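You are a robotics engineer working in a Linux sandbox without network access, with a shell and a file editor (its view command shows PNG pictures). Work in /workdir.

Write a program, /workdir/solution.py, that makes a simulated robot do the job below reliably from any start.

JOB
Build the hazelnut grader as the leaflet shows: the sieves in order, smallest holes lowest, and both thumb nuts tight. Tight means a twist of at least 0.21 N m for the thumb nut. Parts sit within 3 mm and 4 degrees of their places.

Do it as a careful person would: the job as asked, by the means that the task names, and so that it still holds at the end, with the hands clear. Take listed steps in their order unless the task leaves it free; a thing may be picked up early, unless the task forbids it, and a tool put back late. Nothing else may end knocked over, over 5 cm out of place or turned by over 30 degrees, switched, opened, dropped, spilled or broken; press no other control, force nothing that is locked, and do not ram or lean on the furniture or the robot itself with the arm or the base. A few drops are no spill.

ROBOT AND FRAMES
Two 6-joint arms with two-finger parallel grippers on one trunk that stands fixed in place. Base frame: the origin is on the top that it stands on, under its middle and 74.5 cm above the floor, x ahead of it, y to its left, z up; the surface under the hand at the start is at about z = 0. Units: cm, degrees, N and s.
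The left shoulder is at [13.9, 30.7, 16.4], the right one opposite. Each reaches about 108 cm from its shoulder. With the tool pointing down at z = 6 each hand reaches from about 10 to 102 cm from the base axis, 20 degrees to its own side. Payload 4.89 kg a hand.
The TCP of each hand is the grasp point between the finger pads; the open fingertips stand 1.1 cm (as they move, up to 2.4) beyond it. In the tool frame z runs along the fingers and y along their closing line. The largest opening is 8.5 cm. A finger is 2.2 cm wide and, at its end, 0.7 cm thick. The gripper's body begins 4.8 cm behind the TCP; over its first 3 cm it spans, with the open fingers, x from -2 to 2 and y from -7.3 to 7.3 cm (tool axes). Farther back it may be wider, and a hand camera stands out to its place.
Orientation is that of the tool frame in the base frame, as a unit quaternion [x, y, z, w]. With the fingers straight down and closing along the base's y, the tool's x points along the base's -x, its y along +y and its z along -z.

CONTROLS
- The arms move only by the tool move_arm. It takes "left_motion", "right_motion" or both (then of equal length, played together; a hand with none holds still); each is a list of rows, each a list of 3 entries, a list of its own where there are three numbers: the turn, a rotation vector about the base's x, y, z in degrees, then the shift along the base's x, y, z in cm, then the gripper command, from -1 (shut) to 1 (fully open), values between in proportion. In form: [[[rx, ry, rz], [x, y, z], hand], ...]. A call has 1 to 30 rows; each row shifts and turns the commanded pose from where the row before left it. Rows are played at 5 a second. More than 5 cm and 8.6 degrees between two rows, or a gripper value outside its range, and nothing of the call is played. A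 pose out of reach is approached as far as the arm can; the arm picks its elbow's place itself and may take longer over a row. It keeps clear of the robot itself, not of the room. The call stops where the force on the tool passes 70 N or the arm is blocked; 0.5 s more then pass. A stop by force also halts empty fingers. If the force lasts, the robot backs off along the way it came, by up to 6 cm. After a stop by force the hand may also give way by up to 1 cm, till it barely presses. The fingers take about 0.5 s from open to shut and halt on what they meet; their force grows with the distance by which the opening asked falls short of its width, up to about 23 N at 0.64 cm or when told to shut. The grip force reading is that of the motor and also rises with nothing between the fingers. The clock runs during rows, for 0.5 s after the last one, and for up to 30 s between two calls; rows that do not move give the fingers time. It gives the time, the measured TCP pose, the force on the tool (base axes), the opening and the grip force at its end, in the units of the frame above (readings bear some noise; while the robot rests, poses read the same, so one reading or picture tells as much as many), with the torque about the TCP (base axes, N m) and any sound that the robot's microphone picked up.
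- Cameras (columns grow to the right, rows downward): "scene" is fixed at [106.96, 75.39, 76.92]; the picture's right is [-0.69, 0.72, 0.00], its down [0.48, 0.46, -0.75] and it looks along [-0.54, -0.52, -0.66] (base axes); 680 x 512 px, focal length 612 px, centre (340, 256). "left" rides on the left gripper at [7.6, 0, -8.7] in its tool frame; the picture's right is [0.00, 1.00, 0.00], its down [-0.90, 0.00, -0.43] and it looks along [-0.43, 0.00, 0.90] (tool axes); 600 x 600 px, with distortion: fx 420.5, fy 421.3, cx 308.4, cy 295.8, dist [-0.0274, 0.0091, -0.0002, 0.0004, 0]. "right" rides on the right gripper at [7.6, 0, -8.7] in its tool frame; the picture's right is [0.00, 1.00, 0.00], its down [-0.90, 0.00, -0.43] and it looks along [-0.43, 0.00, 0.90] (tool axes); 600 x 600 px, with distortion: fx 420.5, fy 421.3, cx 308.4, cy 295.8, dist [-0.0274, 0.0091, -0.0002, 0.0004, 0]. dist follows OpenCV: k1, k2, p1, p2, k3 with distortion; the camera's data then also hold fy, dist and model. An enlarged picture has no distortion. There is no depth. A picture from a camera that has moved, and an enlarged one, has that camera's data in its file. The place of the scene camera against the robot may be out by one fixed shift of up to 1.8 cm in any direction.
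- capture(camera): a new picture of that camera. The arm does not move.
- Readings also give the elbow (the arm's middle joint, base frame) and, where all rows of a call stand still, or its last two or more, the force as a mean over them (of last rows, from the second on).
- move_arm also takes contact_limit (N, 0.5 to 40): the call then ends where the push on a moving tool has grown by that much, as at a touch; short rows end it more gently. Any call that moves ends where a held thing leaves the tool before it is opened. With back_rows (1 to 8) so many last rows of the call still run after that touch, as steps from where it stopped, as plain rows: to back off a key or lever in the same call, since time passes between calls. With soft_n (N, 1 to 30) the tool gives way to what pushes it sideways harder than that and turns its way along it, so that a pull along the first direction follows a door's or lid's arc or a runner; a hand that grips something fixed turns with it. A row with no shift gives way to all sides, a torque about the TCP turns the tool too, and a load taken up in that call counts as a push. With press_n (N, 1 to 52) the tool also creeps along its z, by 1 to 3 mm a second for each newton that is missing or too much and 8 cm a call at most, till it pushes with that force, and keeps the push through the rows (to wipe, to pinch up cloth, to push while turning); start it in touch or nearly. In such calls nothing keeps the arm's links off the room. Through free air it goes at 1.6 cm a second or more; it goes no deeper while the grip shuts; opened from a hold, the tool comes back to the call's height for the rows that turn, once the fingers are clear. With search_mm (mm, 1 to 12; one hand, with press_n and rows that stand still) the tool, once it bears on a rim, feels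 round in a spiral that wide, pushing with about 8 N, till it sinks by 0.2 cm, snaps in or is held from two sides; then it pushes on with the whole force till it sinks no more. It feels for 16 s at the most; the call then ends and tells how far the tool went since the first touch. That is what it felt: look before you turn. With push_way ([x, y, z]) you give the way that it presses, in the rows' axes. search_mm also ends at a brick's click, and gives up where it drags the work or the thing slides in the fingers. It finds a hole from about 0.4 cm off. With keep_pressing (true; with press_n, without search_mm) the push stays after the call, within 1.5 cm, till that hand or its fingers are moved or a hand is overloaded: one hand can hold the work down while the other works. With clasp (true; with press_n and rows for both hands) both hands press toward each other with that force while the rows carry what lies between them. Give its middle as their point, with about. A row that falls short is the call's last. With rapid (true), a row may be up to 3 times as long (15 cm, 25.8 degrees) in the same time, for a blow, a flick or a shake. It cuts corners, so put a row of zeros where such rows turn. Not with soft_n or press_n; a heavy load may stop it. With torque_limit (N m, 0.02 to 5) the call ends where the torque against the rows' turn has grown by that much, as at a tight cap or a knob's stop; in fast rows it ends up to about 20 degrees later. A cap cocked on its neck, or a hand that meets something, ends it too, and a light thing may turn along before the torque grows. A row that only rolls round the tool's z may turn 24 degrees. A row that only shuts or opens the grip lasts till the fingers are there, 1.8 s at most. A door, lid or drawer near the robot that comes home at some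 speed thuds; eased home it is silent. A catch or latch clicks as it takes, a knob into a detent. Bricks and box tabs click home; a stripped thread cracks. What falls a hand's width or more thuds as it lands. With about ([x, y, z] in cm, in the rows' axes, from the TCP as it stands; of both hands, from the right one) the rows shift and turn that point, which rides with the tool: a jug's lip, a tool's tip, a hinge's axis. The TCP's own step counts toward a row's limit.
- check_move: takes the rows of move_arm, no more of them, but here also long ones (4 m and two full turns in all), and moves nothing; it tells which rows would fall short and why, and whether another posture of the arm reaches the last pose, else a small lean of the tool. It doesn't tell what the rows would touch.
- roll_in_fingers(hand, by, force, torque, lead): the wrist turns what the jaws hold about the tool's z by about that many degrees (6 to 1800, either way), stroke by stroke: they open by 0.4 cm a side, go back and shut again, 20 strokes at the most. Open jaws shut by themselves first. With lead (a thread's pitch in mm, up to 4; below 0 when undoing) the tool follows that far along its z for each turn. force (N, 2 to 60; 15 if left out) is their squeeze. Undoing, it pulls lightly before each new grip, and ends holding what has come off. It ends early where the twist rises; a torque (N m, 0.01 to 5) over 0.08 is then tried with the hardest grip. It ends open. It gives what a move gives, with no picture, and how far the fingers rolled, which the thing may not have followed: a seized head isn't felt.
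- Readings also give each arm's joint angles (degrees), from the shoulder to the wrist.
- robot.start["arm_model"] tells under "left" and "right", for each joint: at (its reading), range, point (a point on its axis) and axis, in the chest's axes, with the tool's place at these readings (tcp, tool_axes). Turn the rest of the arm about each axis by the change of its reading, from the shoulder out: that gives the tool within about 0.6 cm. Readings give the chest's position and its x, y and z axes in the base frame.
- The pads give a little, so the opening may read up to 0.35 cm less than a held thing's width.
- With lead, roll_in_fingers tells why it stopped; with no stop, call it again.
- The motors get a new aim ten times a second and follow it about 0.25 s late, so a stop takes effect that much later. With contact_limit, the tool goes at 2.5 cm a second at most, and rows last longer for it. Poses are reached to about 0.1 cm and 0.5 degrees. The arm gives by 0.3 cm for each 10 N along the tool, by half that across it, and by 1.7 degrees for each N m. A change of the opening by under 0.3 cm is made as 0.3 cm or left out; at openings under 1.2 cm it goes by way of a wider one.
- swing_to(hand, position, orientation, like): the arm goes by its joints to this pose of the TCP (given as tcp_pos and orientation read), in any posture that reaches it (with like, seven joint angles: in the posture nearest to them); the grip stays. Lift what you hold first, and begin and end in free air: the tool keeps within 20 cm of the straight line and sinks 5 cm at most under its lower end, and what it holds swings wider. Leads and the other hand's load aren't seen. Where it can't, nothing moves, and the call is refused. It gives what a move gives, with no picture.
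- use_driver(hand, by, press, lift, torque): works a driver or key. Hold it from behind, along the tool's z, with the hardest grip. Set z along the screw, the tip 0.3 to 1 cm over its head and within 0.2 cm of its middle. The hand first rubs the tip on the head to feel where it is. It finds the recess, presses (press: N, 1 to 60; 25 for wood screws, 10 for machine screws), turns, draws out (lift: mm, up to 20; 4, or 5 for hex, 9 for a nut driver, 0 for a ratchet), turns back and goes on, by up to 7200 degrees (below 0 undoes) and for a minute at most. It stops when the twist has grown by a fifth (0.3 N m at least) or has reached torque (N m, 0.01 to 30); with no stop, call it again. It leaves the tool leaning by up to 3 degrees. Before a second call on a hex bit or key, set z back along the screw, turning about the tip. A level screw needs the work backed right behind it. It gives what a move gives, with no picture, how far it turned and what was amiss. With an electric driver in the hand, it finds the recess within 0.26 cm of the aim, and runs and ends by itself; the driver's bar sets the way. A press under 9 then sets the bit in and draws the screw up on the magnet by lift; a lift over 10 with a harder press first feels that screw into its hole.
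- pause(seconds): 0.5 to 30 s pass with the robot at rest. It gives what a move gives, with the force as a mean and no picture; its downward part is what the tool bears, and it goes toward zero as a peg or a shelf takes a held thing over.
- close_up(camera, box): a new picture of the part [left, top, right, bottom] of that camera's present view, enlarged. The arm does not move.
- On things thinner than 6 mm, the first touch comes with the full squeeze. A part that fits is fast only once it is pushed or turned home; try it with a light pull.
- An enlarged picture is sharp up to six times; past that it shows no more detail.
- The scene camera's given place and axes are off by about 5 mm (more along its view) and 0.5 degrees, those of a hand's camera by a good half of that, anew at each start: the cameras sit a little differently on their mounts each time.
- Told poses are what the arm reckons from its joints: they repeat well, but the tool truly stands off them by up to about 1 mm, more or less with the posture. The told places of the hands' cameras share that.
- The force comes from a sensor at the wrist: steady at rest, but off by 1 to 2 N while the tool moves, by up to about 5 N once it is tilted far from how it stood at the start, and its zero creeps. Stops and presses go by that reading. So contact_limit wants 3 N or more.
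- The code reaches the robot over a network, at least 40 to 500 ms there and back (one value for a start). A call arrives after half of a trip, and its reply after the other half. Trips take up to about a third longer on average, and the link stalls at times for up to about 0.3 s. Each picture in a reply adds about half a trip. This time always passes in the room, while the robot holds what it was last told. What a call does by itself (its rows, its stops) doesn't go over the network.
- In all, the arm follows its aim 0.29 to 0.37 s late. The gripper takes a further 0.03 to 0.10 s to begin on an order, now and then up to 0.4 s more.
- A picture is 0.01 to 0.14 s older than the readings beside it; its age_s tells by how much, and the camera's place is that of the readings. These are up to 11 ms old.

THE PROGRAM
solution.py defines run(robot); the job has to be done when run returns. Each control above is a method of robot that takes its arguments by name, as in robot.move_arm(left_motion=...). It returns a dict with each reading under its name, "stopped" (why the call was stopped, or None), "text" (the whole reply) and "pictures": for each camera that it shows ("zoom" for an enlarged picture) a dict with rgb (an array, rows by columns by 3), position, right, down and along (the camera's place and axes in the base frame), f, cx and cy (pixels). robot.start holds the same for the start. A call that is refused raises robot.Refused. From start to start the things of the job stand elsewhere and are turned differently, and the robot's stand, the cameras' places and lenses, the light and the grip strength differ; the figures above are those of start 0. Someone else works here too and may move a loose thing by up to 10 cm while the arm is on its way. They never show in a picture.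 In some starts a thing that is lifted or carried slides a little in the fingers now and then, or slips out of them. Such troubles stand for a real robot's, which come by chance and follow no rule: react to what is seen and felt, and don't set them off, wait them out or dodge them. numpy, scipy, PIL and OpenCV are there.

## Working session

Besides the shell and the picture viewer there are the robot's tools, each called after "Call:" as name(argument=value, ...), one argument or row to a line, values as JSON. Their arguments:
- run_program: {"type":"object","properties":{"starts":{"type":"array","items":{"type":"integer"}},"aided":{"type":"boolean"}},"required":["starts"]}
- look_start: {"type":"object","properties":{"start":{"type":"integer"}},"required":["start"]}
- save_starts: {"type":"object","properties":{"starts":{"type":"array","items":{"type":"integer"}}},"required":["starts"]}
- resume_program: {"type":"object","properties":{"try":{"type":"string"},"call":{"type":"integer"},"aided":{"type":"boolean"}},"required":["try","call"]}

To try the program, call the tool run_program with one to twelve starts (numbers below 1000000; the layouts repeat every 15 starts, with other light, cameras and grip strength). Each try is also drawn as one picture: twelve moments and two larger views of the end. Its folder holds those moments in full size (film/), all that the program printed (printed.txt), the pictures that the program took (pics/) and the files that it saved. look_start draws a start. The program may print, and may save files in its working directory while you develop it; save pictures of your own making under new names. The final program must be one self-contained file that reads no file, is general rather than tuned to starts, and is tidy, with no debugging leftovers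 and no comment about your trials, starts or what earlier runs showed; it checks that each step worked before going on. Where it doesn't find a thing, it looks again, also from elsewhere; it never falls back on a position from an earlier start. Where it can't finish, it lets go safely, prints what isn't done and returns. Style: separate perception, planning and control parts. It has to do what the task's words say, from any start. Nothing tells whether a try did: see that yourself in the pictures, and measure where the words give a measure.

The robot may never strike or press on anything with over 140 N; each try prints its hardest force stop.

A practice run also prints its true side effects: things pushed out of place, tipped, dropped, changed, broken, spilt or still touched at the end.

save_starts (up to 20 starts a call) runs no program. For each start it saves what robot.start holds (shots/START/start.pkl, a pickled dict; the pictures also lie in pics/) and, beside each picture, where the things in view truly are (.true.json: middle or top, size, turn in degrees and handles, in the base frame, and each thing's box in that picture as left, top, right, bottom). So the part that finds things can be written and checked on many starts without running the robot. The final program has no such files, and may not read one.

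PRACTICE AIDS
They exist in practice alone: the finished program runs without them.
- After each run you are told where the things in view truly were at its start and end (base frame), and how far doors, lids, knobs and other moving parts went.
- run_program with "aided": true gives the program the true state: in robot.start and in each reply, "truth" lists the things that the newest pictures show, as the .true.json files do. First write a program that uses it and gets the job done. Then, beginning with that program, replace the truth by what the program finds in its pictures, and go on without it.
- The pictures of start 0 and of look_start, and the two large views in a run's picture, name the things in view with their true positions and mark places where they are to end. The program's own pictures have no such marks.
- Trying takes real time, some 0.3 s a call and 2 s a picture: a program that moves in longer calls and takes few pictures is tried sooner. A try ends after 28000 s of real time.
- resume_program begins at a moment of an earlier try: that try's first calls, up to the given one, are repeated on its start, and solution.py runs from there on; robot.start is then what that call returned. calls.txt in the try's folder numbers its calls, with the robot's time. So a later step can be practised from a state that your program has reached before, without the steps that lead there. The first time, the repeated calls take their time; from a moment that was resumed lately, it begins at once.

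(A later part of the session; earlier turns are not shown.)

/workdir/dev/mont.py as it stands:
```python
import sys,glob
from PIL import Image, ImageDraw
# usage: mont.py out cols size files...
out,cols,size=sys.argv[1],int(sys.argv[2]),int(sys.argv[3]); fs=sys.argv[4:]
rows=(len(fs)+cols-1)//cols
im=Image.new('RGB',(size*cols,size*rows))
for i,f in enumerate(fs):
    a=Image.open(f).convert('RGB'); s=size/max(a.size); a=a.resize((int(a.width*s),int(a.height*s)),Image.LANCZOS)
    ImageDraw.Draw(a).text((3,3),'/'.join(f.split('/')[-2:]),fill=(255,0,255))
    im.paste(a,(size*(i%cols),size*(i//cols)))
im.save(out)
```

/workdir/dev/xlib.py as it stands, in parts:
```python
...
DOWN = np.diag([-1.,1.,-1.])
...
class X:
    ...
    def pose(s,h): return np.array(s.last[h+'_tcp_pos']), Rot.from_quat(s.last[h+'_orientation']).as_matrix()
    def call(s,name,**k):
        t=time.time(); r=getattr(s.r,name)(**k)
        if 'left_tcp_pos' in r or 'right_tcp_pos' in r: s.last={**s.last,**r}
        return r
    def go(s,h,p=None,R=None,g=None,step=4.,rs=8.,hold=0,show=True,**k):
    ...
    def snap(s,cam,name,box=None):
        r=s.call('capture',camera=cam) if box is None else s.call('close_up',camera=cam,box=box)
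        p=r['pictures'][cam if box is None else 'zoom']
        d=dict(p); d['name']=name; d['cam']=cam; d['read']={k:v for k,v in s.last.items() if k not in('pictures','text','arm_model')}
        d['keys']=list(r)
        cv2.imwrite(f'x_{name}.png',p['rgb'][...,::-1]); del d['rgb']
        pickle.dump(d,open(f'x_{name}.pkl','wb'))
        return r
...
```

```bash
cd /workdir; d=$(ls -d runs/* | tail -1); cat $d/printed.txt | grep -v "truth sieve \[[0-9.]*, [-0-9.]*, 2.3\]"; python3 dev/mont.py tmp/m.png 3 600 $d/x_{ring,lid,yel,grip,heldpan_s,under,overring_s,inring_s,inpan_s}.png;  python3 dev/mont.py tmp/m2.png 3 500 $d/x_{prepan,heldpan,overring,panplaced,heldyel,overpan}.png
```

```text
right t 3.3 to [50. -8. 34.] err [-0.05  0.   -0.04] [0.41 0.01 0.05] F [0.2, 0.8, -0.3] w 2.52 0.0 None []
right t 5.4 to [54.3  -3.72 14.  ] err [-0.01  0.01 -0.02] [-0.29  0.22 -0.11] F [-0.5, 0.3, 0.1] w 2.52 0.1 None []
right t 10.0 to [54.3  -3.72  4.6 ] err [ 0.02  0.01 -0.06] [ 0.23 -0.12 -0.11] F [0.1, 0.4, 0.2] w 2.52 0.0 None []
right t 12.1 to [54.32 -3.71  4.54] err [-0.01  0.    0.  ] [0. 0. 0.] F [-0.8, 0.1, 0.7] w 0.4 27.3 None []
right t 13.3 to [54.3  -3.72  9.  ] err [-0.02 -0.01  0.03] [-0.19 -0.13  0.3 ] F [0.0, 0.5, -1.6] w 0.4 27.8 None []
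   truth catch pan [58.8, -5.4, 6.7] 90.0 0 [5.3, 8.2]
   truth catch pan [58.8, -5.4, 6.7] 90.0 0 [5.2, 8.2]
right t 16.4 to [29.3  -2.82 32.  ] err [ 0.   -0.04 -0.04] [-0.09 -0.07 -0.11] F [0.2, -0.1, -1.9] w 0.4 27.5 None []
right t 18.4 to [41.3  17.18 33.  ] err [-0.06  0.   -0.03] [-0.16  0.03 -0.11] F [-0.1, 0.7, -1.3] w 0.4 27.0 None []
right t 20.3 to [41.3  17.18  9.  ] err [0.05 0.07 0.08] [ 0.25  0.04 -0.11] F [-0.3, 0.6, -1.8] w 0.4 27.7 None []
   truth sieve stand [46.1, 15.3, 13.0] 88.0 0 [0.0, 26.1]
   truth catch pan [45.8, 15.6, 6.7] 90.0 0 [5.2, 8.2]
right t 21.5 to [41.3  17.18  6.5 ] err [-0.03 -0.02  0.  ] [ 0.25  0.04 -0.11] F [-0.4, 0.1, -1.3] w 0.4 27.9 None []
right t 22.9 to [41.3  17.18  4.  ] err [-0.04  0.    2.1 ] [-0.06 -0.32  0.46] F [0.1, 0.4, 0.4] w 0.4 27.3 stopped in row 4 (right hand): the force on the tool changed by as much as was asked; the commanded pose now lies on the row's line, as far along as the tool got []
   truth sieve stand [46.1, 15.3, 13.0] 88.0 0 [0.0, 26.1]
   truth catch pan [45.8, 15.6, 3.8] 91.0 0 [2.3, 5.3]
right t 25.0 to [41.26 17.18  6.1 ] err [ 0.   -0.01  0.  ] [0. 0. 0.] F [0.0, 0.0, 0.6] w 2.0 0.1 None []
right t 26.1 to [41.3  17.18 14.  ] err [ 0.05 -0.07 -0.02] [-0.17  0.44 -0.11] F [0.1, 0.3, -0.4] w 2.0 0.1 None []
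   truth sieve stand [46.1, 15.3, 13.0] 88.0 0 [0.0, 26.1]
   truth catch pan [46.0, 15.5, 3.4] 90.0 5 [1.4, 5.5]
right t 28.2 to [41.3  17.18 34.  ] err [-0.04 -0.01  0.04] [ 0.09  0.07 -0.11] F [0.7, 0.5, 0.2] w 2.0 0.1 None []
right t 31.1 to [ 48. -15.  34.] err [ 0.01 -0.01 -0.01] [ 0.13 -0.19  0.05] F [-0.2, 0.6, -0.1] w 2.0 0.1 None []
left t 33.7 to [48. 45. 34.] err [ 0.03 -0.01 -0.06] [-0.09 -0.07  0.05] F [0.6, 0.1, -0.3] w 2.44 0.0 None []
left t 35.0 to [46.3  35.18 34.  ] err [-0.06  0.    0.03] [ 0.13 -0.19  0.21] F [0.3, 0.4, -0.2] w 2.44 0.0 None []
left t 37.0 to [46.3  35.18 12.  ] err [ 0.   -0.07 -0.05] [-0.07  0.09 -0.36] F [0.5, -0.1, 0.5] w 2.44 0.1 None []
left t 40.8 to [46.3  35.18  4.6 ] err [0.03 0.03 0.08] [-0.07  0.09  0.21] F [-0.4, -0.4, 0.2] w 2.44 0.2 None []
left t 42.9 to [46.33 35.21  4.68] err [-0.01  0.    0.  ] [0. 0. 0.] F [-0.2, -0.3, 0.3] w 0.4 26.8 None []
left t 44.0 to [46.3  35.18  9.  ] err [ 0.04  0.03 -0.01] [-0.04  0.25  0.21] F [0.1, 0.0, -0.7] w 0.4 27.3 None []
   truth sieve [50.9, 33.6, 6.6] 91.0 0 [5.1, 8.0]
left t 46.3 to [46.3  35.18 34.  ] err [-0.06  0.02 -0.04] [ 0.07 -0.09 -0.2 ] F [0.1, 0.3, -0.1] w 0.4 27.4 None []
left t 48.4 to [62. 56. 40.] err [-0.02 -0.01 -0.03] [-0.09 -0.07 -0.2 ] F [0.7, 0.1, -0.7] w 0.4 26.8 None []
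   truth sieve [66.5, 54.3, 37.5] 91.0 0 [36.1, 39.0]
left t 51.7 to [41.3  17.18 33.  ] err [ 0.01  0.01 -0.01] [ 0.16 -0.03  0.21] F [0.1, 0.4, -0.6] w 0.4 27.7 None []
left t 53.7 to [41.3  17.18  9.5 ] err [ 0.    0.1  -0.05] [ 0.   0.  -0.2] F [-0.3, 0.1, 0.0] w 0.4 27.0 None []
   truth sieve stand [46.1, 15.3, 13.0] 88.0 0 [0.0, 26.1]
   truth catch pan [46.0, 15.5, 3.4] 90.0 5 [1.4, 5.5]
   truth sieve [45.9, 15.6, 7.0] 91.0 0 [5.6, 8.5]
left t 55.6 to [41.3  17.18  6.  ] err [0.08 0.03 2.5 ] [ 0.   0.  -0.2] F [1.2, -0.5, 0.8] w 0.4 27.7 stopped in row 6 (left hand): the force on the tool changed by as much as was asked; the commanded pose now lies on the row's line, as far along as the tool got []
   truth sieve stand [46.1, 15.3, 13.0] 88.0 0 [0.0, 26.1]
   truth catch pan [45.9, 15.5, 3.6] 90.0 4 [1.7, 5.4]
   truth sieve [45.9, 15.5, 6.0] 91.0 0 [4.6, 7.5]
left t 57.6 to [41.38 17.21  8.5 ] err [ 0.    0.   -0.01] [0. 0. 0.] F [0.4, 0.1, 0.1] w 2.0 0.1 None []
left t 58.8 to [41.3  17.18 16.  ] err [-0.01 -0.04  0.01] [-0.09 -0.07  0.3 ] F [0.3, -0.1, 0.2] w 2.0 0.0 None []
   truth sieve stand [46.1, 15.3, 13.0] 88.0 0 [0.0, 26.1]
   truth catch pan [46.0, 15.5, 3.4] 90.0 5 [1.4, 5.5]
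   truth sieve [46.1, 15.4, 5.6] 90.0 5 [3.6, 7.7]
left t 60.7 to [41.3  17.18 34.  ] err [-0.06  0.07  0.  ] [ 0.09  0.07 -0.2 ] F [0.5, 0.4, 0.0] w 2.0 0.1 None []
```

View /workdir/tmp/m.png

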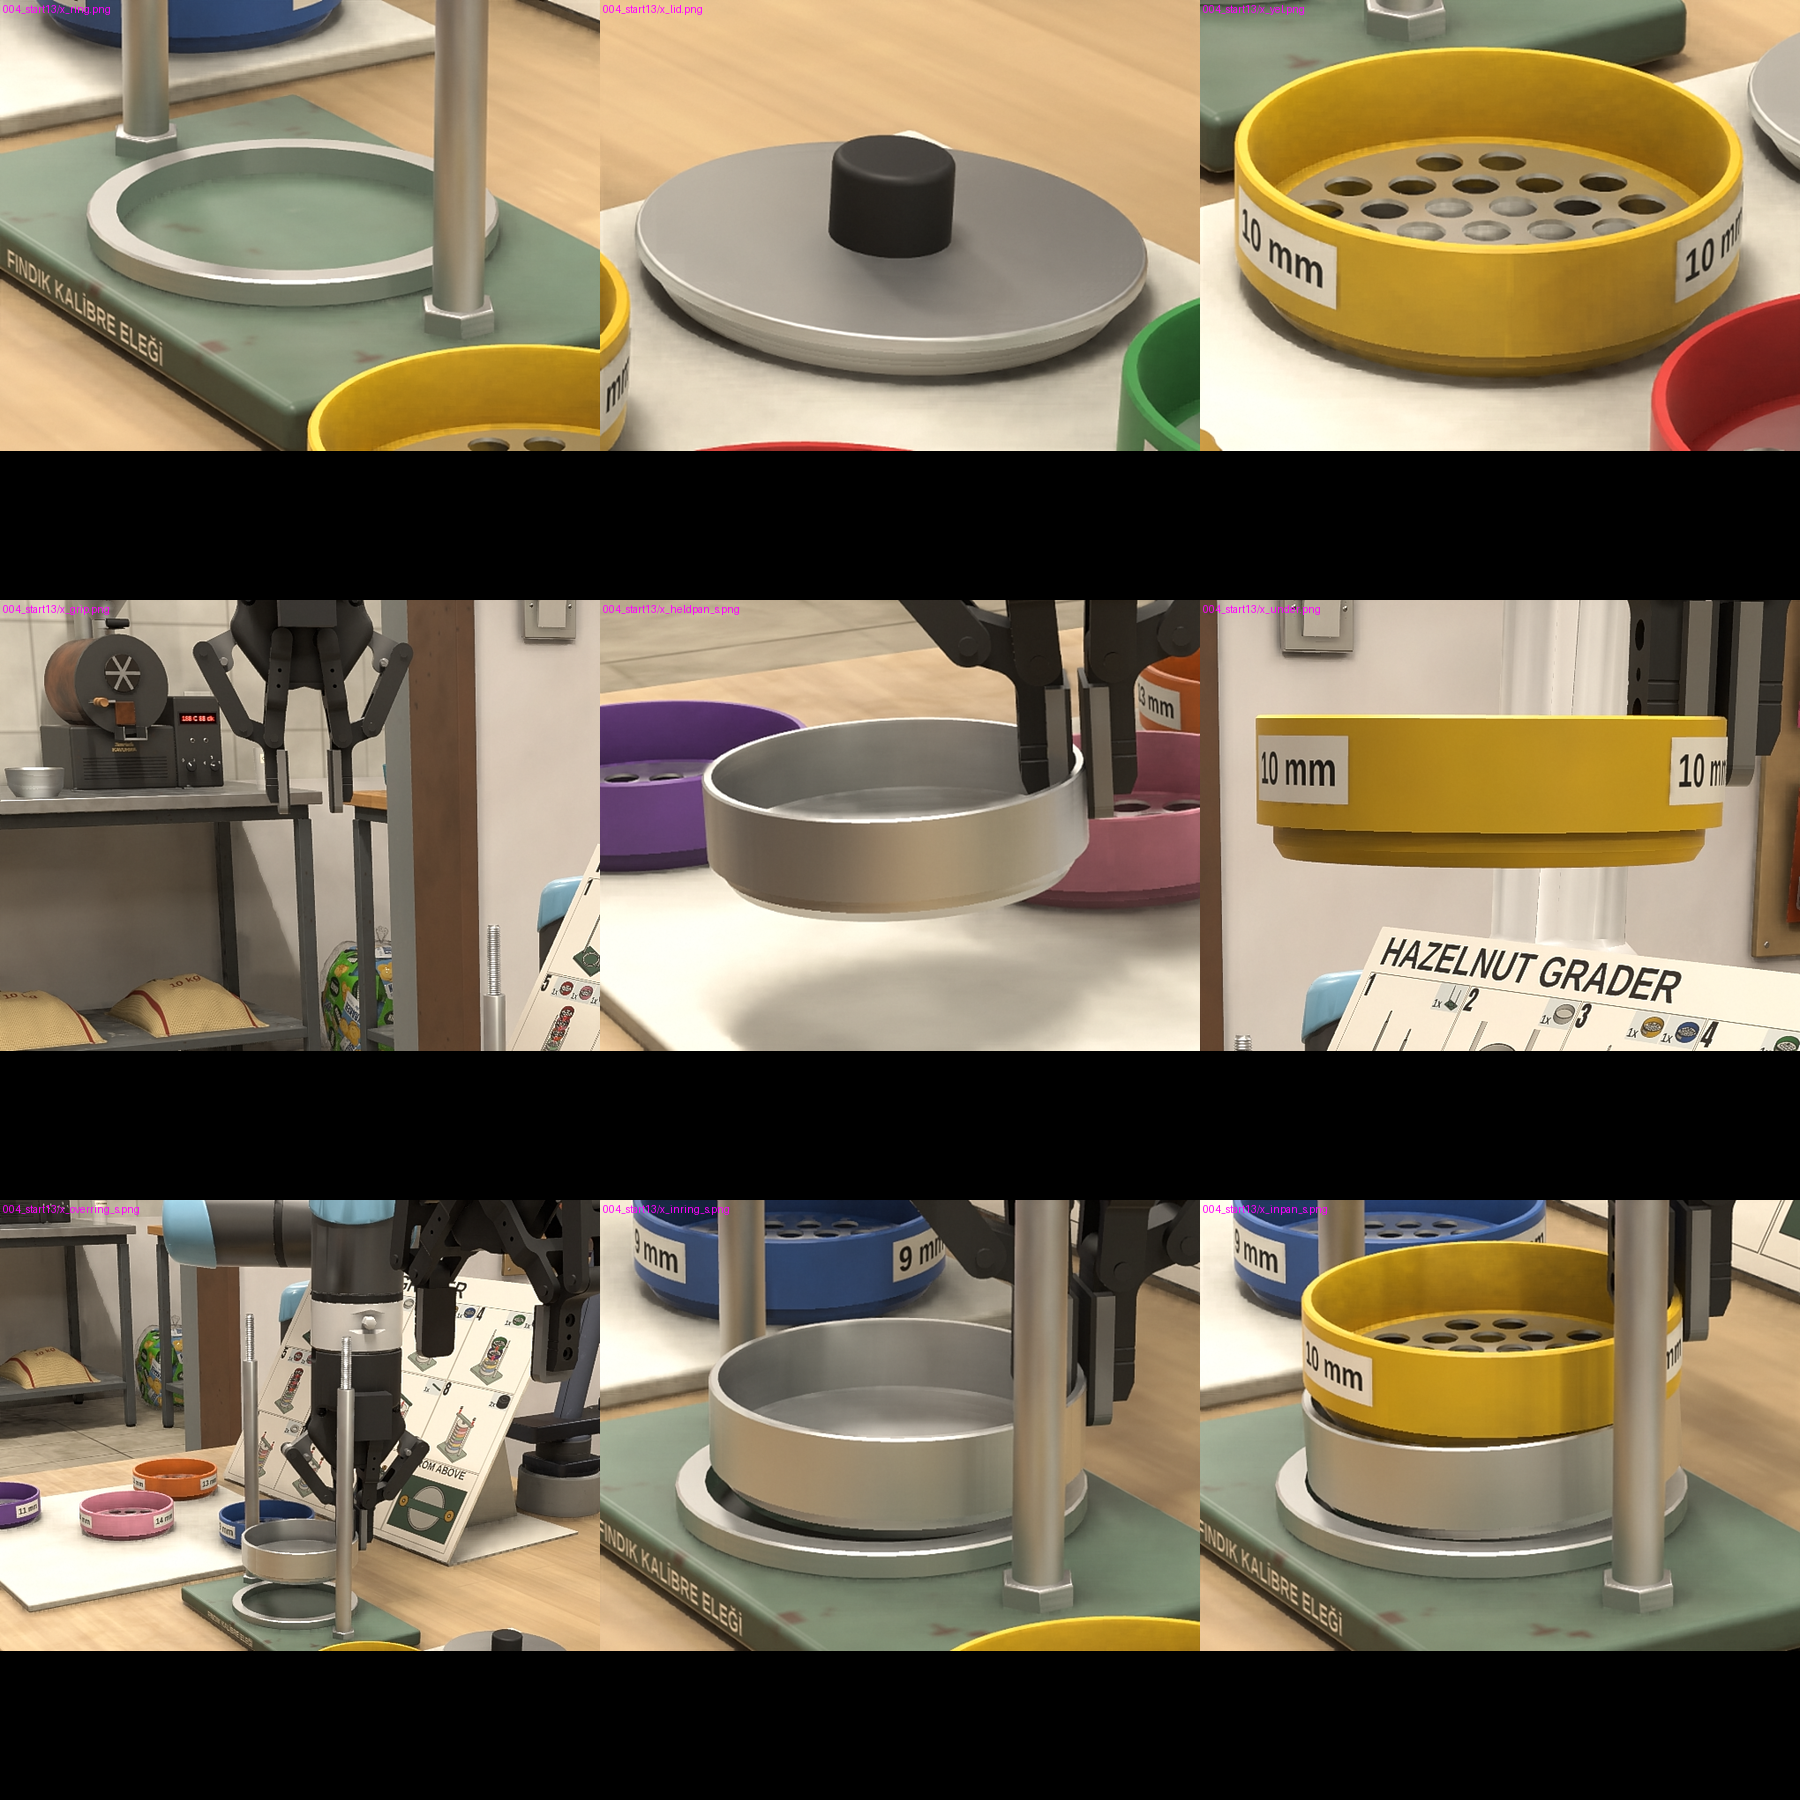

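View /workdir/tmp/m2.png

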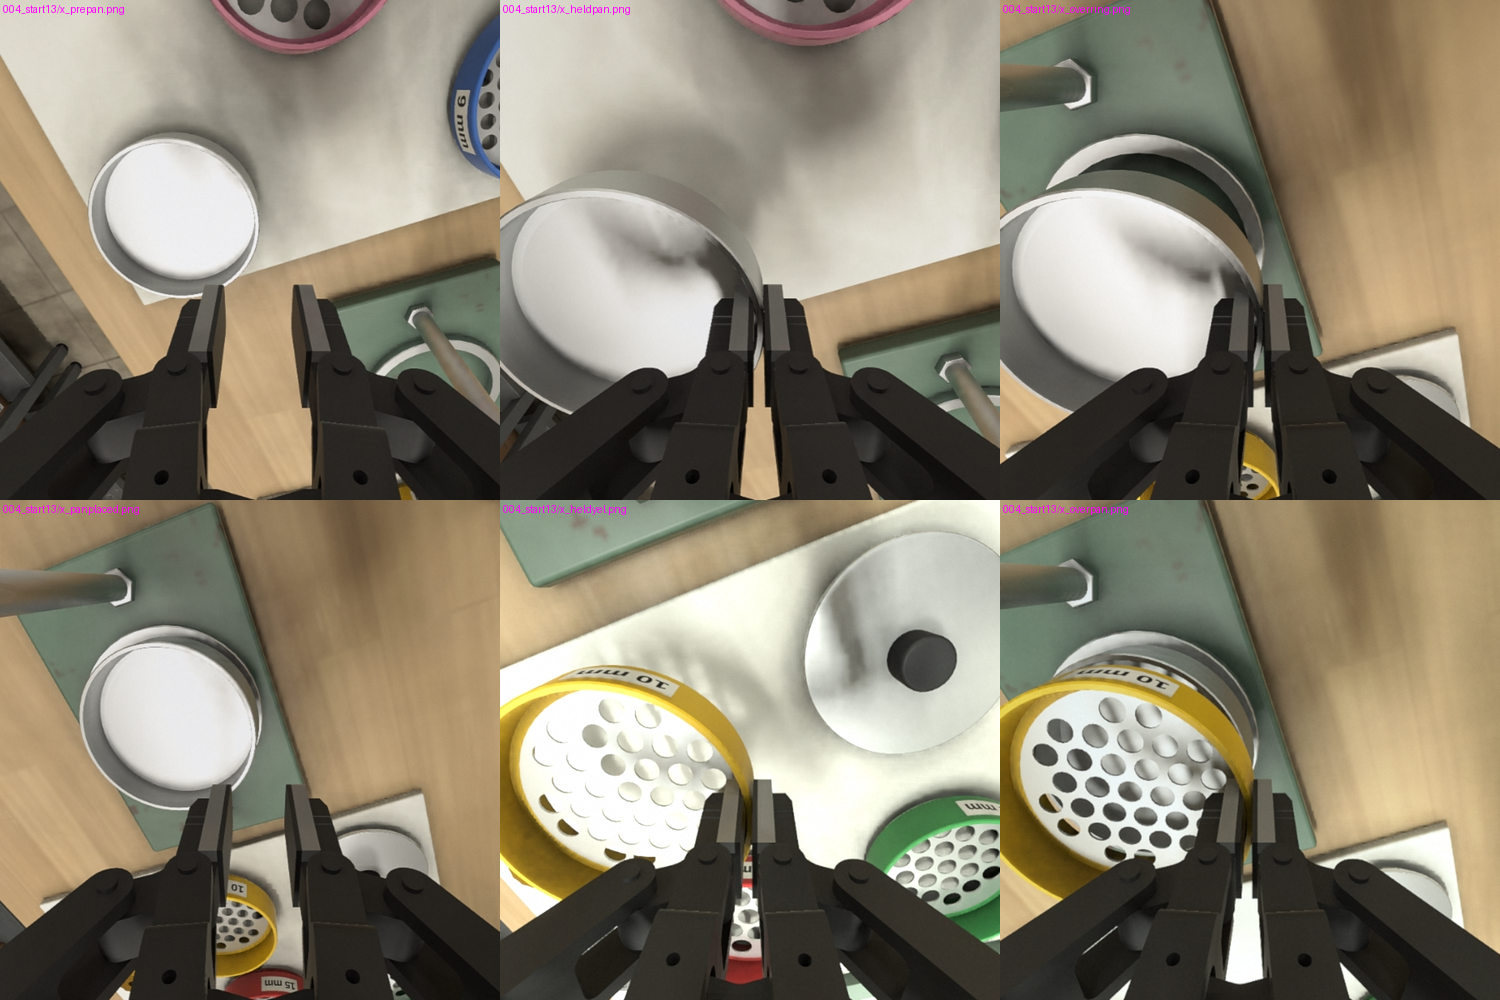

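```bash
cd /workdir; df -h . | tail -1; du -sh runs/*; cat > dev/meas.py <<'EOF'
import numpy as np, cv2, pickle, glob, json
from scipy.spatial.transform import Rotation as Rot
class V:
    def __init__(s,d,rgb,corr=np.zeros(6)):
        s.rgb=rgb; s.d=d
        R=np.column_stack([d['right'],d['down'],d['along']]); U,_,Vt=np.linalg.svd(R); s.R0=U@Vt; s.C0=np.array(d['position'],float)
        s.f=np.array([d['f'],d.get('fy',d['f'])]); s.c=np.array([d['cx'],d['cy']])-0.5; s.k=np.array(d.get('dist',[0]*5),float)
        s.set(corr); s.im=cv2.GaussianBlur(rgb.astype(np.float32),(0,0),0.7)
    def set(s,corr): s.C=s.C0+s.R0@corr[:3]; s.R=s.R0@Rot.from_rotvec(corr[3:]).as_matrix()
    def proj(s,P):
        q=(P-s.C)@s.R; x=q[...,0]/q[...,2]; y=q[...,1]/q[...,2]; r=x*x+y*y; k1,k2,p1,p2,k3=s.k
        g=1+r*(k1+r*(k2+r*k3))
        return np.stack([x*g+2*p1*x*y+p2*(r+2*x*x),y*g+p1*(r+2*y*y)+2*p2*x*y],-1)*s.f+s.c
    def ortho(s,c,half,z,ppc):
        g=np.arange(-half*ppc,half*ppc+1)/ppc
        Y,X=np.meshgrid(g+c[1],g+c[0]); uv=s.proj(np.stack([X,Y,np.full_like(X,z)],-1)).astype(np.float32)
        return cv2.remap(s.rgb,uv[...,0],uv[...,1],cv2.INTER_CUBIC)
def load(run,name,corr=np.zeros(6)):
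    d=pickle.load(open(f'{run}/x_{name}.pkl','rb')); return V(d,cv2.imread(f'{run}/x_{name}.png')[...,::-1].copy(),corr)
EOF
cat > dev/t1.py <<'EOF'
from meas import *
run='../runs/003_start1'
# zoom vs normal pixel convention
for a,b,c,z in [('wash','washz',(62.9,46.5),1.8),('buf','bufz',(56.4,58),1.9),('tip','tipz',(47.9,23.4),24)]:
    A=load(run,a);B=load(run,b)
    v,u=np.mgrid[0:600,0:600]; d=np.stack([(u-B.c[0])/B.f[0],(v-B.c[1])/B.f[1],np.ones_like(u)],-1)@B.R.T
    uv=A.proj(A.C+d).astype(np.float32); w=cv2.remap(A.rgb,uv[...,0],uv[...,1],cv2.INTER_CUBIC)
    g1=cv2.cvtColor(w,cv2.COLOR_RGB2GRAY).astype(np.float32); g2=cv2.GaussianBlur(cv2.cvtColor(B.rgb,cv2.COLOR_RGB2GRAY).astype(np.float32),(0,0),3)
    M=np.eye(2,3,dtype=np.float32); cc,M=cv2.findTransformECC(g2,g1,M,cv2.MOTION_AFFINE)
    print(a,cc,M.round(4),(M@[300,300,1]-300)/(B.f[0]/A.f[0]),B.f,B.c, A.C-B.C)
EOF
cd dev; python3 t1.py
```

```text
/dev/vda        252G  1.5G   80G   2% /
16M	runs/002_start1
19M	runs/003_start1
25M	runs/004_start13
wash 0.9908650101650726 [[ 1.0023e+00 -8.7000e-03  2.8476e+00]
 [ 1.1000e-03  9.8850e-01  4.4100e+00]] [0.23255516 0.32139658] [1676.5 1676.5] [513.4 302.6] [ 0.02 -0.01  0.  ]
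buf 0.9965557581086109 [[ 0.9949  0.0047 -1.2995]
 [-0.0051  0.9987  4.2302]] [-0.3852427   0.61884161] [1570.5 1570.5] [293.6 545.8] [-0.02  0.01 -0.01]
tip 0.9789035101921428 [[ 1.0030e+00 -1.5000e-03 -1.5481e+00]
 [-7.0000e-04  1.0008e+00  9.3000e-03]] [-0.2984009   0.01101394] [1573.8 1573.8] [293.6 283.5] [0.02 0.03 0.  ]
```

```bash
cd /workdir; cat > dev/e3.py <<'EOF'
def run(robot):
    x=X(robot); h='left'
    def show(tag,r):
        p,R=x.pose(h); print(f"{tag:28s} t={r['t']:5.1f}",np.round(p-P0,2),np.round(Rot.from_matrix(R@DOWN.T).as_rotvec(degrees=True),2),r[h+'_wrist_force'],r[h+'_joint angles'])
    def mv(tag,rows,**k): show(tag,x.call('move_arm',left_motion=[[list(a),list(b),1] for a,b in rows],**k))
    Z=[0,0,0]; P0=np.array([46.,30,36])
    x.go('right',[48,-22,38],DOWN)
    r=x.go(h,P0,DOWN); show('arrive',r)
    for i in range(4): show('pause',x.call('pause',seconds=.5))
    mv('zero',[(Z,Z)])
    for i in range(6): mv('x+.03',[(Z,[.03,0,0])])
    for i in range(6): mv('x-.03',[(Z,[-.03,0,0])])
    for i in range(3): mv('y+.1',[(Z,[0,.1,0])])
    for i in range(3): mv('y-.1',[(Z,[0,-.1,0])])
    for i in range(6): mv('z-.5',[(Z,[0,0,-.25])]*2)
    mv('z+3',[(Z,[0,0,3])])
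    for i in range(6): mv('z-.5 cl',[(Z,[0,0,-.25])]*2,contact_limit=4)
    mv('z+3',[(Z,[0,0,3])])
    for k in range(3):
        mv('x+10',[(Z,[2.5,0,0])]*4); mv('x-10',[(Z,[-2.5,0,0])]*4); show('pause',x.call('pause',seconds=.5))
    for k in range(2):
        mv('x+10 hold',[(Z,[2.5,0,0])]*4+[(Z,Z)]*3); mv('x-10 hold',[(Z,[-2.5,0,0])]*4+[(Z,Z)]*3); show('pause',x.call('pause',seconds=.5))
    for i in range(4): mv('rx+.15',[([.15,0,0],Z)])
    for i in range(4): mv('rx-.15',[([-.15,0,0],Z)])
    for i in range(3): mv('rz+.2',[([0,0,.2],Z)])
    for i in range(3): mv('rz+20',[([0,0,20],Z)])
    mv('rz-60',[([0,0,-20.2],Z)]*3)
    for i in range(3):
        r=x.snap(h,f'full{i}',[0,0,600,600]); print({k:v for k,v in r['pictures']['zoom'].items() if k!='rgb'})
    x.snap(h,'norm')
EOF
cat dev/xlib.py dev/e3.py > solution.py
```

```text
(no output)
```

Call:
run_program(
  starts=[2],
)

```text
start 2: the program ran to its end; ended at 75 s after 73 calls; force stops 0; side effects: none; picture: runs/005_start2/film.png
truly, at the start (base frame, cm): sieve stand middle [47.1, 15.2, 13.0], turned 89.0 degrees; catch pan middle [61.0, -2.7, 2.3], turned 90.0 degrees; sieve middle [39.0, -2.6, 2.3], turned 90.0 degrees; sieve middle [50.9, 33.5, 2.3], turned 90.0 degrees; sieve middle [61.0, -24.7, 2.3], turned 90.0 degrees; sieve middle [37.9, 47.0, 2.3], turned 90.0 degrees; sieve middle [39.0, -24.6, 2.3], turned 90.0 degrees; sieve middle [50.0, -13.6, 2.3], turned 90.0 degrees; sieve middle [50.9, 47.0, 2.3], turned 90.0 degrees; sieve lid middle [37.9, 33.5, 2.2], turned 90.0 degrees; clamp bar middle [42.9, 58.0, 1.3], turned -180.0 degrees; rubber buffer middle [56.4, 58.0, 1.4], turned 90.0 degrees; washer middle [62.9, 46.5, 1.7], turned 90.0 degrees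; rubber buffer middle [62.4, 58.0, 1.4], turned 90.0 degrees; washer middle [62.9, 51.0, 1.7], turned 90.0 degrees; thumb nut middle [61.9, 31.5, 1.5], turned 90.0 degrees
truly, at the end (base frame, cm): sieve stand middle [47.1, 15.2, 13.0], turned 89.0 degrees; catch pan middle [61.0, -2.7, 2.3], turned 90.0 degrees; sieve middle [39.0, -2.6, 2.3], turned 90.0 degrees; sieve middle [50.9, 33.5, 2.3], turned 90.0 degrees; sieve middle [61.0, -24.7, 2.3], turned 90.0 degrees; sieve middle [37.9, 47.0, 2.3], turned 90.0 degrees; sieve middle [39.0, -24.6, 2.3], turned 90.0 degrees; sieve middle [50.0, -13.6, 2.3], turned 90.0 degrees; sieve middle [50.9, 47.0, 2.3], turned 90.0 degrees; sieve lid middle [37.9, 33.5, 2.2], turned 90.0 degrees; clamp bar middle [42.9, 58.0, 1.3], turned -180.0 degrees; rubber buffer middle [56.4, 58.0, 1.4], turned 90.0 degrees; washer middle [62.9, 46.5, 1.7], turned 90.0 degrees; rubber buffer middle [62.4, 58.0, 1.4], turned 90.0 degrees; washer middle [62.9, 51.0, 1.7], turned 90.0 degrees; thumb nut middle [61.9, 31.5, 1.5], turned 90.0 degrees
[-2.0, -13.0, 0.0, 99.5, 86.4, 90.0, -2.0]
rx+.15                       t= 63.3 [ 0.   -0.02  0.02] [0.69 0.11 0.  ] [0.5, -0.1, 0.3] [-1.6, -12.8, 0.0, 99.3, 86.4, 90.7, -1.5]
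rx+.15                       t= 64.1 [ 0.   -0.02  0.03] [0.69 0.11 0.  ] [1.0, -0.4, 0.1] [-1.6, -12.8, 0.0, 99.3, 86.4, 90.7, -1.6]
rx-.15                       t= 65.0 [ 0.   -0.02  0.03] [0.69 0.11 0.  ] [0.6, 0.0, 0.1] [-1.6, -12.8, 0.0, 99.3, 86.4, 90.7, -1.6]
rx-.15                       t= 65.9 [ 0.   -0.02  0.03] [0.69 0.11 0.  ] [0.7, -0.2, 0.0] [-1.6, -12.8, 0.0, 99.3, 86.4, 90.7, -1.6]
rx-.15                       t= 66.8 [ 0.   -0.01  0.03] [0. 0. 0.] [1.0, -0.1, 0.6] [-2.0, -13.0, 0.0, 99.5, 86.5, 90.0, -2.0]
rx-.15                       t= 67.6 [ 0.   -0.01  0.03] [0. 0. 0.] [1.2, -0.2, 0.3] [-2.0, -13.0, 0.0, 99.5, 86.4, 90.0, -2.0]
rz+.2                        t= 68.5 [ 0.   -0.01  0.03] [0. 0. 0.] [1.1, -0.2, 0.5] [-2.0, -13.0, 0.0, 99.5, 86.4, 90.0, -2.0]
rz+.2                        t= 69.5 [0.   0.   0.02] [0.   0.   0.57] [0.9, 0.1, 0.5] [-2.0, -13.0, 0.0, 99.5, 86.5, 90.0, -1.5]
rz+.2                        t= 70.4 [0.   0.   0.02] [0.   0.   0.46] [1.0, -0.2, 0.6] [-2.0, -13.0, 0.0, 99.5, 86.5, 90.0, -1.5]
rz+20                        t= 71.2 [ 0.   -0.01  0.02] [ 0.    0.   20.73] [0.8, -0.4, 0.4] [-2.0, -13.0, 0.0, 99.5, 86.5, 90.0, 18.6]
rz+20                        t= 72.2 [ 0.   -0.01  0.02] [ 0.    0.   40.71] [1.0, 0.4, 0.8] [-2.0, -13.0, 0.0, 99.5, 86.5, 90.0, 38.7]
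rz+20                        t= 73.1 [0.   0.   0.01] [ 0.12  0.   60.67] [1.3, 0.0, 0.3] [-2.0, -13.0, 0.0, 99.5, 86.4, 90.0, 58.6]
rz-60                        t= 74.3 [ 0.   -0.01  0.  ] [-0.11  0.   -0.11] [0.9, 0.4, 0.7] [-2.1, -13.0, 0.0, 99.5, 86.5, 89.9, -2.2]
{'position': array([38.36, 30.12, 44.65]), 'right': array([ 2.4e-03,  1.0e+00, -4.0e-04]), 'down': array([ 0.9029, -0.002 ,  0.4297]), 'along': array([ 0.4297, -0.0014, -0.9029]), 'f': 412.4, 'cx': 308.8, 'cy': 295.5, 'age_s': 0.048}
{'position': array([38.36, 30.11, 44.65]), 'right': array([ 1.1e-03,  1.0e+00, -2.0e-04]), 'down': array([ 9.030e-01, -9.000e-04,  4.296e-01]), 'along': array([ 4.296e-01, -7.000e-04, -9.030e-01]), 'f': 412.4, 'cx': 308.8, 'cy': 295.5, 'age_s': 0.035}
{'position': array([38.36, 30.1 , 44.65]), 'right': array([ 4.e-04,  1.e+00, -2.e-04]), 'down': array([ 9.030e-01, -3.000e-04,  4.296e-01]), 'along': array([ 4.296e-01, -3.000e-04, -9.030e-01]), 'f': 412.4, 'cx': 308.8, 'cy': 295.5, 'age_s': 0.035}
```

```bash
cd /workdir; d=$(ls -d runs/* | tail -1); head -n 68 $d/printed.txt | cut -c1-150; python3 dev/mont.py tmp/m.png 2 600 $d/x_{full0,norm}.png
```

```text
right t 1.7 to [ 48. -22.  38.] err [-0.06 -0.02 -0.04] [0.23 0.   0.  ] F [0.6, 0.2, 0.1] w 8.51 0.0 None []
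left t 3.2 to [46. 30. 36.] err [-0.03  0.02  0.02] [0.23 0.11 0.  ] F [0.0, 0.8, 0.0] w 8.51 0.0 None []
arrive                       t=  3.2 [-0.03  0.02  0.02] [0.23 0.11 0.  ] [0.0, 0.8, 0.0] [-1.9, -13.0, 0.0, 99.4, 86.3, 90.2, -1.9]
pause                        t=  4.2 [-0.04  0.03  0.02] [0. 0. 0.] [0.1, 0.8, 0.3] [-2.0, -13.1, 0.0, 99.5, 86.4, 90.0, -2.0]
pause                        t=  5.3 [-0.04  0.03  0.02] [0. 0. 0.] [0.4, 1.0, -0.1] [-2.0, -13.0, 0.0, 99.5, 86.4, 90.0, -2.0]
pause                        t=  6.3 [-0.04  0.03  0.02] [0. 0. 0.] [0.6, 1.2, 0.0] [-2.0, -13.0, 0.0, 99.5, 86.4, 90.0, -2.0]
pause                        t=  7.4 [-0.04  0.03  0.02] [0. 0. 0.] [0.2, 0.6, 0.2] [-2.0, -13.0, 0.0, 99.5, 86.4, 90.0, -2.0]
zero                         t=  8.3 [-0.04  0.03  0.02] [0. 0. 0.] [0.2, 0.8, 0.3] [-2.0, -13.0, 0.0, 99.5, 86.4, 90.0, -2.0]
x+.03                        t=  9.1 [-0.04  0.03  0.02] [0. 0. 0.] [0.0, 0.9, 0.1] [-2.0, -13.0, 0.0, 99.5, 86.4, 90.0, -2.0]
x+.03                        t= 10.0 [0.11 0.03 0.04] [0.   0.11 0.  ] [-0.3, 0.5, 0.1] [-2.1, -12.8, 0.0, 99.3, 86.4, 90.0, -2.0]
x+.03                        t= 10.8 [0.1  0.03 0.05] [0. 0. 0.] [-0.5, 0.7, -0.2] [-2.1, -12.9, 0.0, 99.3, 86.4, 90.0, -2.0]
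x+.03                        t= 11.7 [0.11 0.03 0.05] [0. 0. 0.] [-0.1, 0.5, 0.1] [-2.1, -12.9, 0.0, 99.3, 86.4, 90.0, -2.0]
x+.03                        t= 12.6 [0.11 0.03 0.05] [0. 0. 0.] [-0.3, 0.7, 0.0] [-2.1, -12.9, 0.0, 99.3, 86.4, 90.0, -2.0]
x+.03                        t= 13.4 [0.24 0.02 0.01] [0.   0.11 0.  ] [-0.2, 0.5, 0.2] [-2.1, -12.7, 0.0, 99.2, 86.5, 90.0, -2.0]
x-.03                        t= 14.3 [0.11 0.03 0.03] [0. 0. 0.] [0.1, -0.4, 0.5] [-2.1, -12.9, 0.0, 99.4, 86.5, 90.0, -2.0]
x-.03                        t= 15.2 [0.11 0.03 0.02] [0. 0. 0.] [0.1, -0.3, 0.5] [-2.1, -12.9, 0.0, 99.3, 86.5, 90.0, -2.0]
x-.03                        t= 16.0 [0.11 0.03 0.02] [0. 0. 0.] [0.4, -0.1, 0.5] [-2.1, -12.9, 0.0, 99.4, 86.5, 90.0, -2.0]
x-.03                        t= 16.9 [0.11 0.03 0.02] [0. 0. 0.] [-0.1, -0.7, 0.2] [-2.1, -12.9, 0.0, 99.3, 86.5, 90.0, -2.0]
x-.03                        t= 17.8 [0.11 0.03 0.02] [0. 0. 0.] [0.2, -0.1, 0.6] [-2.1, -12.9, 0.0, 99.4, 86.5, 90.0, -2.0]
x-.03                        t= 18.6 [-0.05  0.01  0.02] [0. 0. 0.] [0.8, 0.1, 0.7] [-2.0, -13.1, 0.0, 99.5, 86.4, 90.0, -2.0]
y+.1                         t= 19.5 [0.02 0.11 0.02] [0. 0. 0.] [0.9, -0.4, 0.5] [-2.2, -13.0, 0.0, 99.5, 86.4, 90.0, -2.1]
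y+.1                         t= 20.3 [0.02 0.25 0.05] [0. 0. 0.] [0.4, -0.1, 0.8] [-2.4, -13.1, 0.0, 99.5, 86.4, 90.0, -2.3]
y+.1                         t= 21.2 [0.01 0.38 0.01] [0. 0. 0.] [0.6, -0.2, 0.3] [-2.6, -13.1, 0.0, 99.6, 86.4, 90.0, -2.5]
y-.1                         t= 22.1 [0.02 0.23 0.  ] [0. 0. 0.] [0.0, 0.1, 0.1] [-2.4, -13.1, 0.0, 99.5, 86.4, 90.0, -2.3]
y-.1                         t= 22.9 [0.04 0.08 0.01] [0. 0. 0.] [-0.2, 0.2, 0.4] [-2.1, -13.0, 0.0, 99.5, 86.4, 90.0, -2.1]
y-.1                         t= 23.8 [-0.04  0.01  0.01] [0. 0. 0.] [0.2, 0.8, 0.3] [-2.0, -13.1, 0.0, 99.5, 86.4, 90.0, -2.0]
z-.5                         t= 24.9 [-0.04  0.   -0.45] [0. 0. 0.] [-0.3, 0.1, 0.9] [-2.0, -13.1, 0.0, 100.2, 87.1, 90.0, -2.0]
z-.5                         t= 25.9 [-0.02  0.   -0.98] [0. 0. 0.] [0.3, 0.6, 1.1] [-2.0, -13.1, 0.0, 101.0, 87.8, 90.0, -2.0]
z-.5                         t= 27.0 [-0.05  0.   -1.52] [0.   0.11 0.  ] [-0.1, -0.4, 0.7] [-2.0, -13.1, 0.0, 101.8, 88.6, 90.0, -2.0]
z-.5                         t= 28.1 [-0.03  0.03 -1.92] [0. 0. 0.] [0.1, -0.5, 0.1] [-2.0, -13.1, 0.0, 102.4, 89.2, 90.0, -2.0]
z-.5                         t= 29.1 [-0.04  0.03 -2.44] [0.   0.11 0.  ] [0.1, 0.4, 0.5] [-2.0, -13.1, 0.0, 103.1, 89.9, 90.0, -2.0]
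z-.5                         t= 30.2 [-0.04  0.01 -2.96] [0. 0. 0.] [0.0, -0.1, 1.0] [-2.0, -13.2, 0.0, 103.9, 90.7, 90.0, -2.0]
z+3                          t= 31.1 [-0.08  0.02  0.04] [0. 0. 0.] [0.2, -0.1, 0.2] [-2.0, -13.1, 0.0, 99.6, 86.4, 90.0, -2.0]
z-.5 cl                      t= 32.1 [ 0.01  0.06 -0.44] [0. 0. 0.] [0.7, 0.0, -0.1] [-2.1, -13.0, 0.0, 100.2, 87.1, 90.0, -2.1]
z-.5 cl                      t= 33.2 [ 0.02  0.03 -0.98] [0. 0. 0.] [0.6, 0.4, 1.0] [-2.1, -13.0, 0.0, 100.9, 87.9, 90.0, -2.1]
z-.5 cl                      t= 34.3 [ 0.02  0.04 -1.5 ] [0.   0.11 0.  ] [0.2, 0.3, 0.1] [-2.1, -13.1, 0.0, 101.7, 88.6, 90.0, -2.1]
z-.5 cl                      t= 35.3 [ 0.03  0.03 -1.94] [0. 0. 0.] [0.1, 0.5, 0.6] [-2.1, -13.1, 0.0, 102.4, 89.3, 90.0, -2.1]
z-.5 cl                      t= 36.4 [ 0.02  0.03 -2.46] [0.   0.11 0.  ] [0.0, 0.0, 0.3] [-2.1, -13.1, 0.0, 103.2, 90.0, 90.0, -2.1]
z-.5 cl                      t= 37.5 [ 0.03  0.03 -2.98] [0. 0. 0.] [0.5, 0.4, 0.6] [-2.1, -13.1, 0.0, 103.9, 90.8, 90.0, -2.1]
z+3                          t= 38.3 [-0.01  0.05  0.02] [0. 0. 0.] [-0.1, 0.1, -0.5] [-2.1, -13.0, 0.0, 99.5, 86.5, 90.0, -2.1]
x+10                         t= 39.8 [10.05  0.02  0.02] [0.   0.23 0.  ] [-0.1, -0.4, 0.0] [-1.6, 0.8, 0.0, 87.2, 87.9, 90.0, -1.6]
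x-10                         t= 41.2 [0.02 0.02 0.07] [ 0.   -0.11  0.  ] [0.2, -0.1, 0.0] [-2.0, -13.1, 0.0, 99.5, 86.5, 90.0, -2.0]
pause                        t= 42.3 [0.06 0.02 0.05] [0. 0. 0.] [0.4, -0.1, 0.3] [-2.0, -12.9, 0.0, 99.4, 86.4, 90.0, -2.0]
x+10                         t= 43.8 [1.005e+01 3.000e-02 1.000e-02] [0.   0.23 0.  ] [0.3, 0.0, 0.6] [-1.6, 0.8, 0.0, 87.3, 87.9, 90.0, -1.6]
x-10                         t= 45.2 [ 0.   -0.01  0.07] [ 0.   -0.11  0.  ] [0.3, 0.2, 0.1] [-2.0, -13.1, 0.0, 99.5, 86.5, 90.0, -2.0]
pause                        t= 46.3 [ 0.04 -0.02  0.06] [0. 0. 0.] [0.3, 0.2, 0.0] [-2.0, -12.9, 0.0, 99.4, 86.4, 90.0, -2.0]
x+10                         t= 47.8 [10.07  0.02  0.  ] [0.   0.23 0.  ] [0.7, -0.3, 0.1] [-1.6, 0.8, 0.0, 87.2, 87.9, 90.0, -1.6]
x-10                         t= 49.2 [0.01 0.02 0.05] [ 0.   -0.11  0.  ] [0.2, 0.5, 0.8] [-2.0, -13.0, 0.0, 99.5, 86.5, 90.0, -2.0]
pause                        t= 50.3 [0.03 0.01 0.04] [0. 0. 0.] [-0.2, 0.3, 0.7] [-2.0, -12.9, 0.0, 99.4, 86.4, 90.0, -2.0]
x+10 hold                    t= 52.4 [ 9.98 -0.02 -0.03] [0.   0.11 0.  ] [0.3, 0.3, 0.2] [-1.6, 0.6, 0.0, 87.5, 88.1, 90.0, -1.6]
x-10 hold                    t= 54.4 [ 0.02 -0.01  0.02] [0.   0.11 0.  ] [0.3, 0.3, 0.5] [-2.0, -13.0, 0.0, 99.5, 86.4, 90.0, -2.0]
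pause                        t= 55.5 [ 0.02 -0.01  0.03] [0. 0. 0.] [0.9, 0.3, 0.3] [-2.0, -13.0, 0.0, 99.5, 86.4, 90.0, -2.0]
x+10 hold                    t= 57.6 [ 1.001e+01  1.000e-02 -5.000e-02] [0.   0.11 0.  ] [0.0, 0.1, 0.1] [-1.6, 0.7, 0.0, 87.5, 88.1, 90.0, -1.6]
x-10 hold                    t= 59.6 [-0.01  0.    0.03] [0. 0. 0.] [1.1, -0.2, 0.3] [-2.0, -13.0, 0.0, 99.5, 86.4, 90.0, -2.0]
pause                        t= 60.7 [0.   0.   0.03] [0. 0. 0.] [0.8, 0.3, 0.0] [-2.0, -13.0, 0.0, 99.5, 86.4, 90.0, -2.0]
rx+.15                       t= 61.5 [0.   0.   0.03] [0. 0. 0.] [0.9, 0.1, 0.0] [-2.0, -13.0, 0.0, 99.5, 86.4, 90.0, -2.0]
rx+.15                       t= 62.4 [0.   0.   0.03] [0. 0. 0.] [1.2, 0.1, 0.1] [-2.0, -13.0, 0.0, 99.5, 86.4, 90.0, -2.0]
rx+.15                       t= 63.3 [ 0.   -0.02  0.02] [0.69 0.11 0.  ] [0.5, -0.1, 0.3] [-1.6, -12.8, 0.0, 99.3, 86.4, 90.7, -1.5]
rx+.15                       t= 64.1 [ 0.   -0.02  0.03] [0.69 0.11 0.  ] [1.0, -0.4, 0.1] [-1.6, -12.8, 0.0, 99.3, 86.4, 90.7, -1.6]
rx-.15                       t= 65.0 [ 0.   -0.02  0.03] [0.69 0.11 0.  ] [0.6, 0.0, 0.1] [-1.6, -12.8, 0.0, 99.3, 86.4, 90.7, -1.6]
rx-.15                       t= 65.9 [ 0.   -0.02  0.03] [0.69 0.11 0.  ] [0.7, -0.2, 0.0] [-1.6, -12.8, 0.0, 99.3, 86.4, 90.7, -1.6]
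rx-.15                       t= 66.8 [ 0.   -0.01  0.03] [0. 0. 0.] [1.0, -0.1, 0.6] [-2.0, -13.0, 0.0, 99.5, 86.5, 90.0, -2.0]
rx-.15                       t= 67.6 [ 0.   -0.01  0.03] [0. 0. 0.] [1.2, -0.2, 0.3] [-2.0, -13.0, 0.0, 99.5, 86.4, 90.0, -2.0]
rz+.2                        t= 68.5 [ 0.   -0.01  0.03] [0. 0. 0.] [1.1, -0.2, 0.5] [-2.0, -13.0, 0.0, 99.5, 86.4, 90.0, -2.0]
rz+.2                        t= 69.5 [0.   0.   0.02] [0.   0.   0.57] [0.9, 0.1, 0.5] [-2.0, -13.0, 0.0, 99.5, 86.5, 90.0, -1.5]
rz+.2                        t= 70.4 [0.   0.   0.02] [0.   0.   0.46] [1.0, -0.2, 0.6] [-2.0, -13.0, 0.0, 99.5, 86.5, 90.0, -1.5]
rz+20                        t= 71.2 [ 0.   -0.01  0.02] [ 0.    0.   20.73] [0.8, -0.4, 0.4] [-2.0, -13.0, 0.0, 99.5, 86.5, 90.0, 18.6]
rz+20                        t= 72.2 [ 0.   -0.01  0.02] [ 0.    0.   40.71] [1.0, 0.4, 0.8] [-2.0, -13.0, 0.0, 99.5, 86.5, 90.0, 38.7]
```

```bash
cd /workdir/dev; cat > t2.py <<'EOF'
from meas import *
from scipy.optimize import least_squares
run='../runs/003_start1'
# radial profiles on rectified views
def prof(v,c,z,rmax,ppc,name):
    o=v.ortho(c,rmax,z,ppc); cv2.imwrite(f'../tmp/o_{name}.png',o[...,::-1])
def circ(c,r,z,a): return np.stack([c[0]+r*np.cos(a),c[1]+r*np.sin(a),np.full_like(a,z)],-1)
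def edges(v,c,r,z,win,a=None,pol=0):
    a=np.linspace(0,2*np.pi,120,endpoint=False) if a is None else a
    p=v.proj(circ(c,r,z,a)); t=v.proj(circ(c,r,z,a+1e-3))-p; t/=np.linalg.norm(t,axis=1)[:,None]; n=np.stack([t[:,1],-t[:,0]],1)
    n*=np.sign(((v.proj(circ(c,r*1.01,z,a))-p)*n).sum(1))[:,None]
    s=np.arange(-win,win+.01,.25); q=(p[:,None]+s[None,:,None]*n[:,None]).astype(np.float32)
    I=cv2.remap(v.im,q[...,0],q[...,1],cv2.INTER_LINEAR); d=I[:,4:]-I[:,:-4]
    g=np.linalg.norm(d,axis=2) if pol==0 else pol*d.sum(2)
    k=g.argmax(1); ok=(g.max(1)>8)&(k>0)&(k<g.shape[1]-1)
    return a[ok],(p+s[2:-2][k][:,None]*n)[ok],n[ok]
def fit(views,c,r,z,wins=(8,4,2),pol=0,freez=False,a=None):
    x=np.array([*c,r,z],float)
    for w in wins:
        E=[(v,*edges(v,x[:2],x[2],x[3],w,a,pol)) for v in views]
        def f(y): 
            y=np.r_[y,z] if not freez else y
            return np.concatenate([((v.proj(circ(y[:2],y[2],y[3],a_))-q)*n).sum(1) for v,a_,q,n in E])
        o=least_squares(f,x if freez else x[:3],loss='cauchy',f_scale=.5); x[:len(o.x)]=o.x
    return x.round(3),np.median(abs(o.fun)).round(2),len(o.fun)
if __name__=='__main__':
    vs=[load(run,n) for n in ['s0','s90','sm90','tip']]
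    for v in vs: print('ring out',fit([v],(47.5,15.4),5.5,2.3,(5,3,2),-1),'in',fit([v],(47.5,15.4),4.7,2.3,(5,3,2),1))
    v=load(run,'washz'); prof(v,(62.9,46.5),1.8,2.4,100,'w')
    v=load(run,'bufz'); prof(v,(56.4,58),1.9,2.4,100,'b')
    v=load(run,'nut'); prof(v,(61.9,31.5),2.2,2.4,100,'n')
    v=load(run,'red'); prof(v,(50.9,47),3.7,6,40,'r'); prof(v,(50.9,47),1.6,6,40,'r2')
    v=load(run,'bar'); prof(v,(42.9,58),1.8,10,24,'bar')
EOF
python3 t2.py; cd ..; python3 dev/mont.py tmp/m.png 3 481 tmp/o_{w,b,n,r,r2,bar}.png
```

```text
ring out (array([47.362, 15.291,  5.421,  2.3  ]), np.float64(0.21), 120) in (array([47.357, 15.287,  4.674,  2.3  ]), np.float64(0.22), 120)
ring out (array([47.566, 15.245,  5.426,  2.3  ]), np.float64(0.24), 120) in (array([47.562, 15.24 ,  4.672,  2.3  ]), np.float64(0.2), 120)
ring out (array([47.426, 15.525,  5.423,  2.3  ]), np.float64(0.13), 120) in (array([47.422, 15.515,  4.671,  2.3  ]), np.float64(0.22), 120)
ring out (array([47.361, 15.35 ,  5.412,  2.3  ]), np.float64(0.23), 120) in (array([47.371, 15.342,  4.668,  2.3  ]), np.float64(0.21), 120)
```

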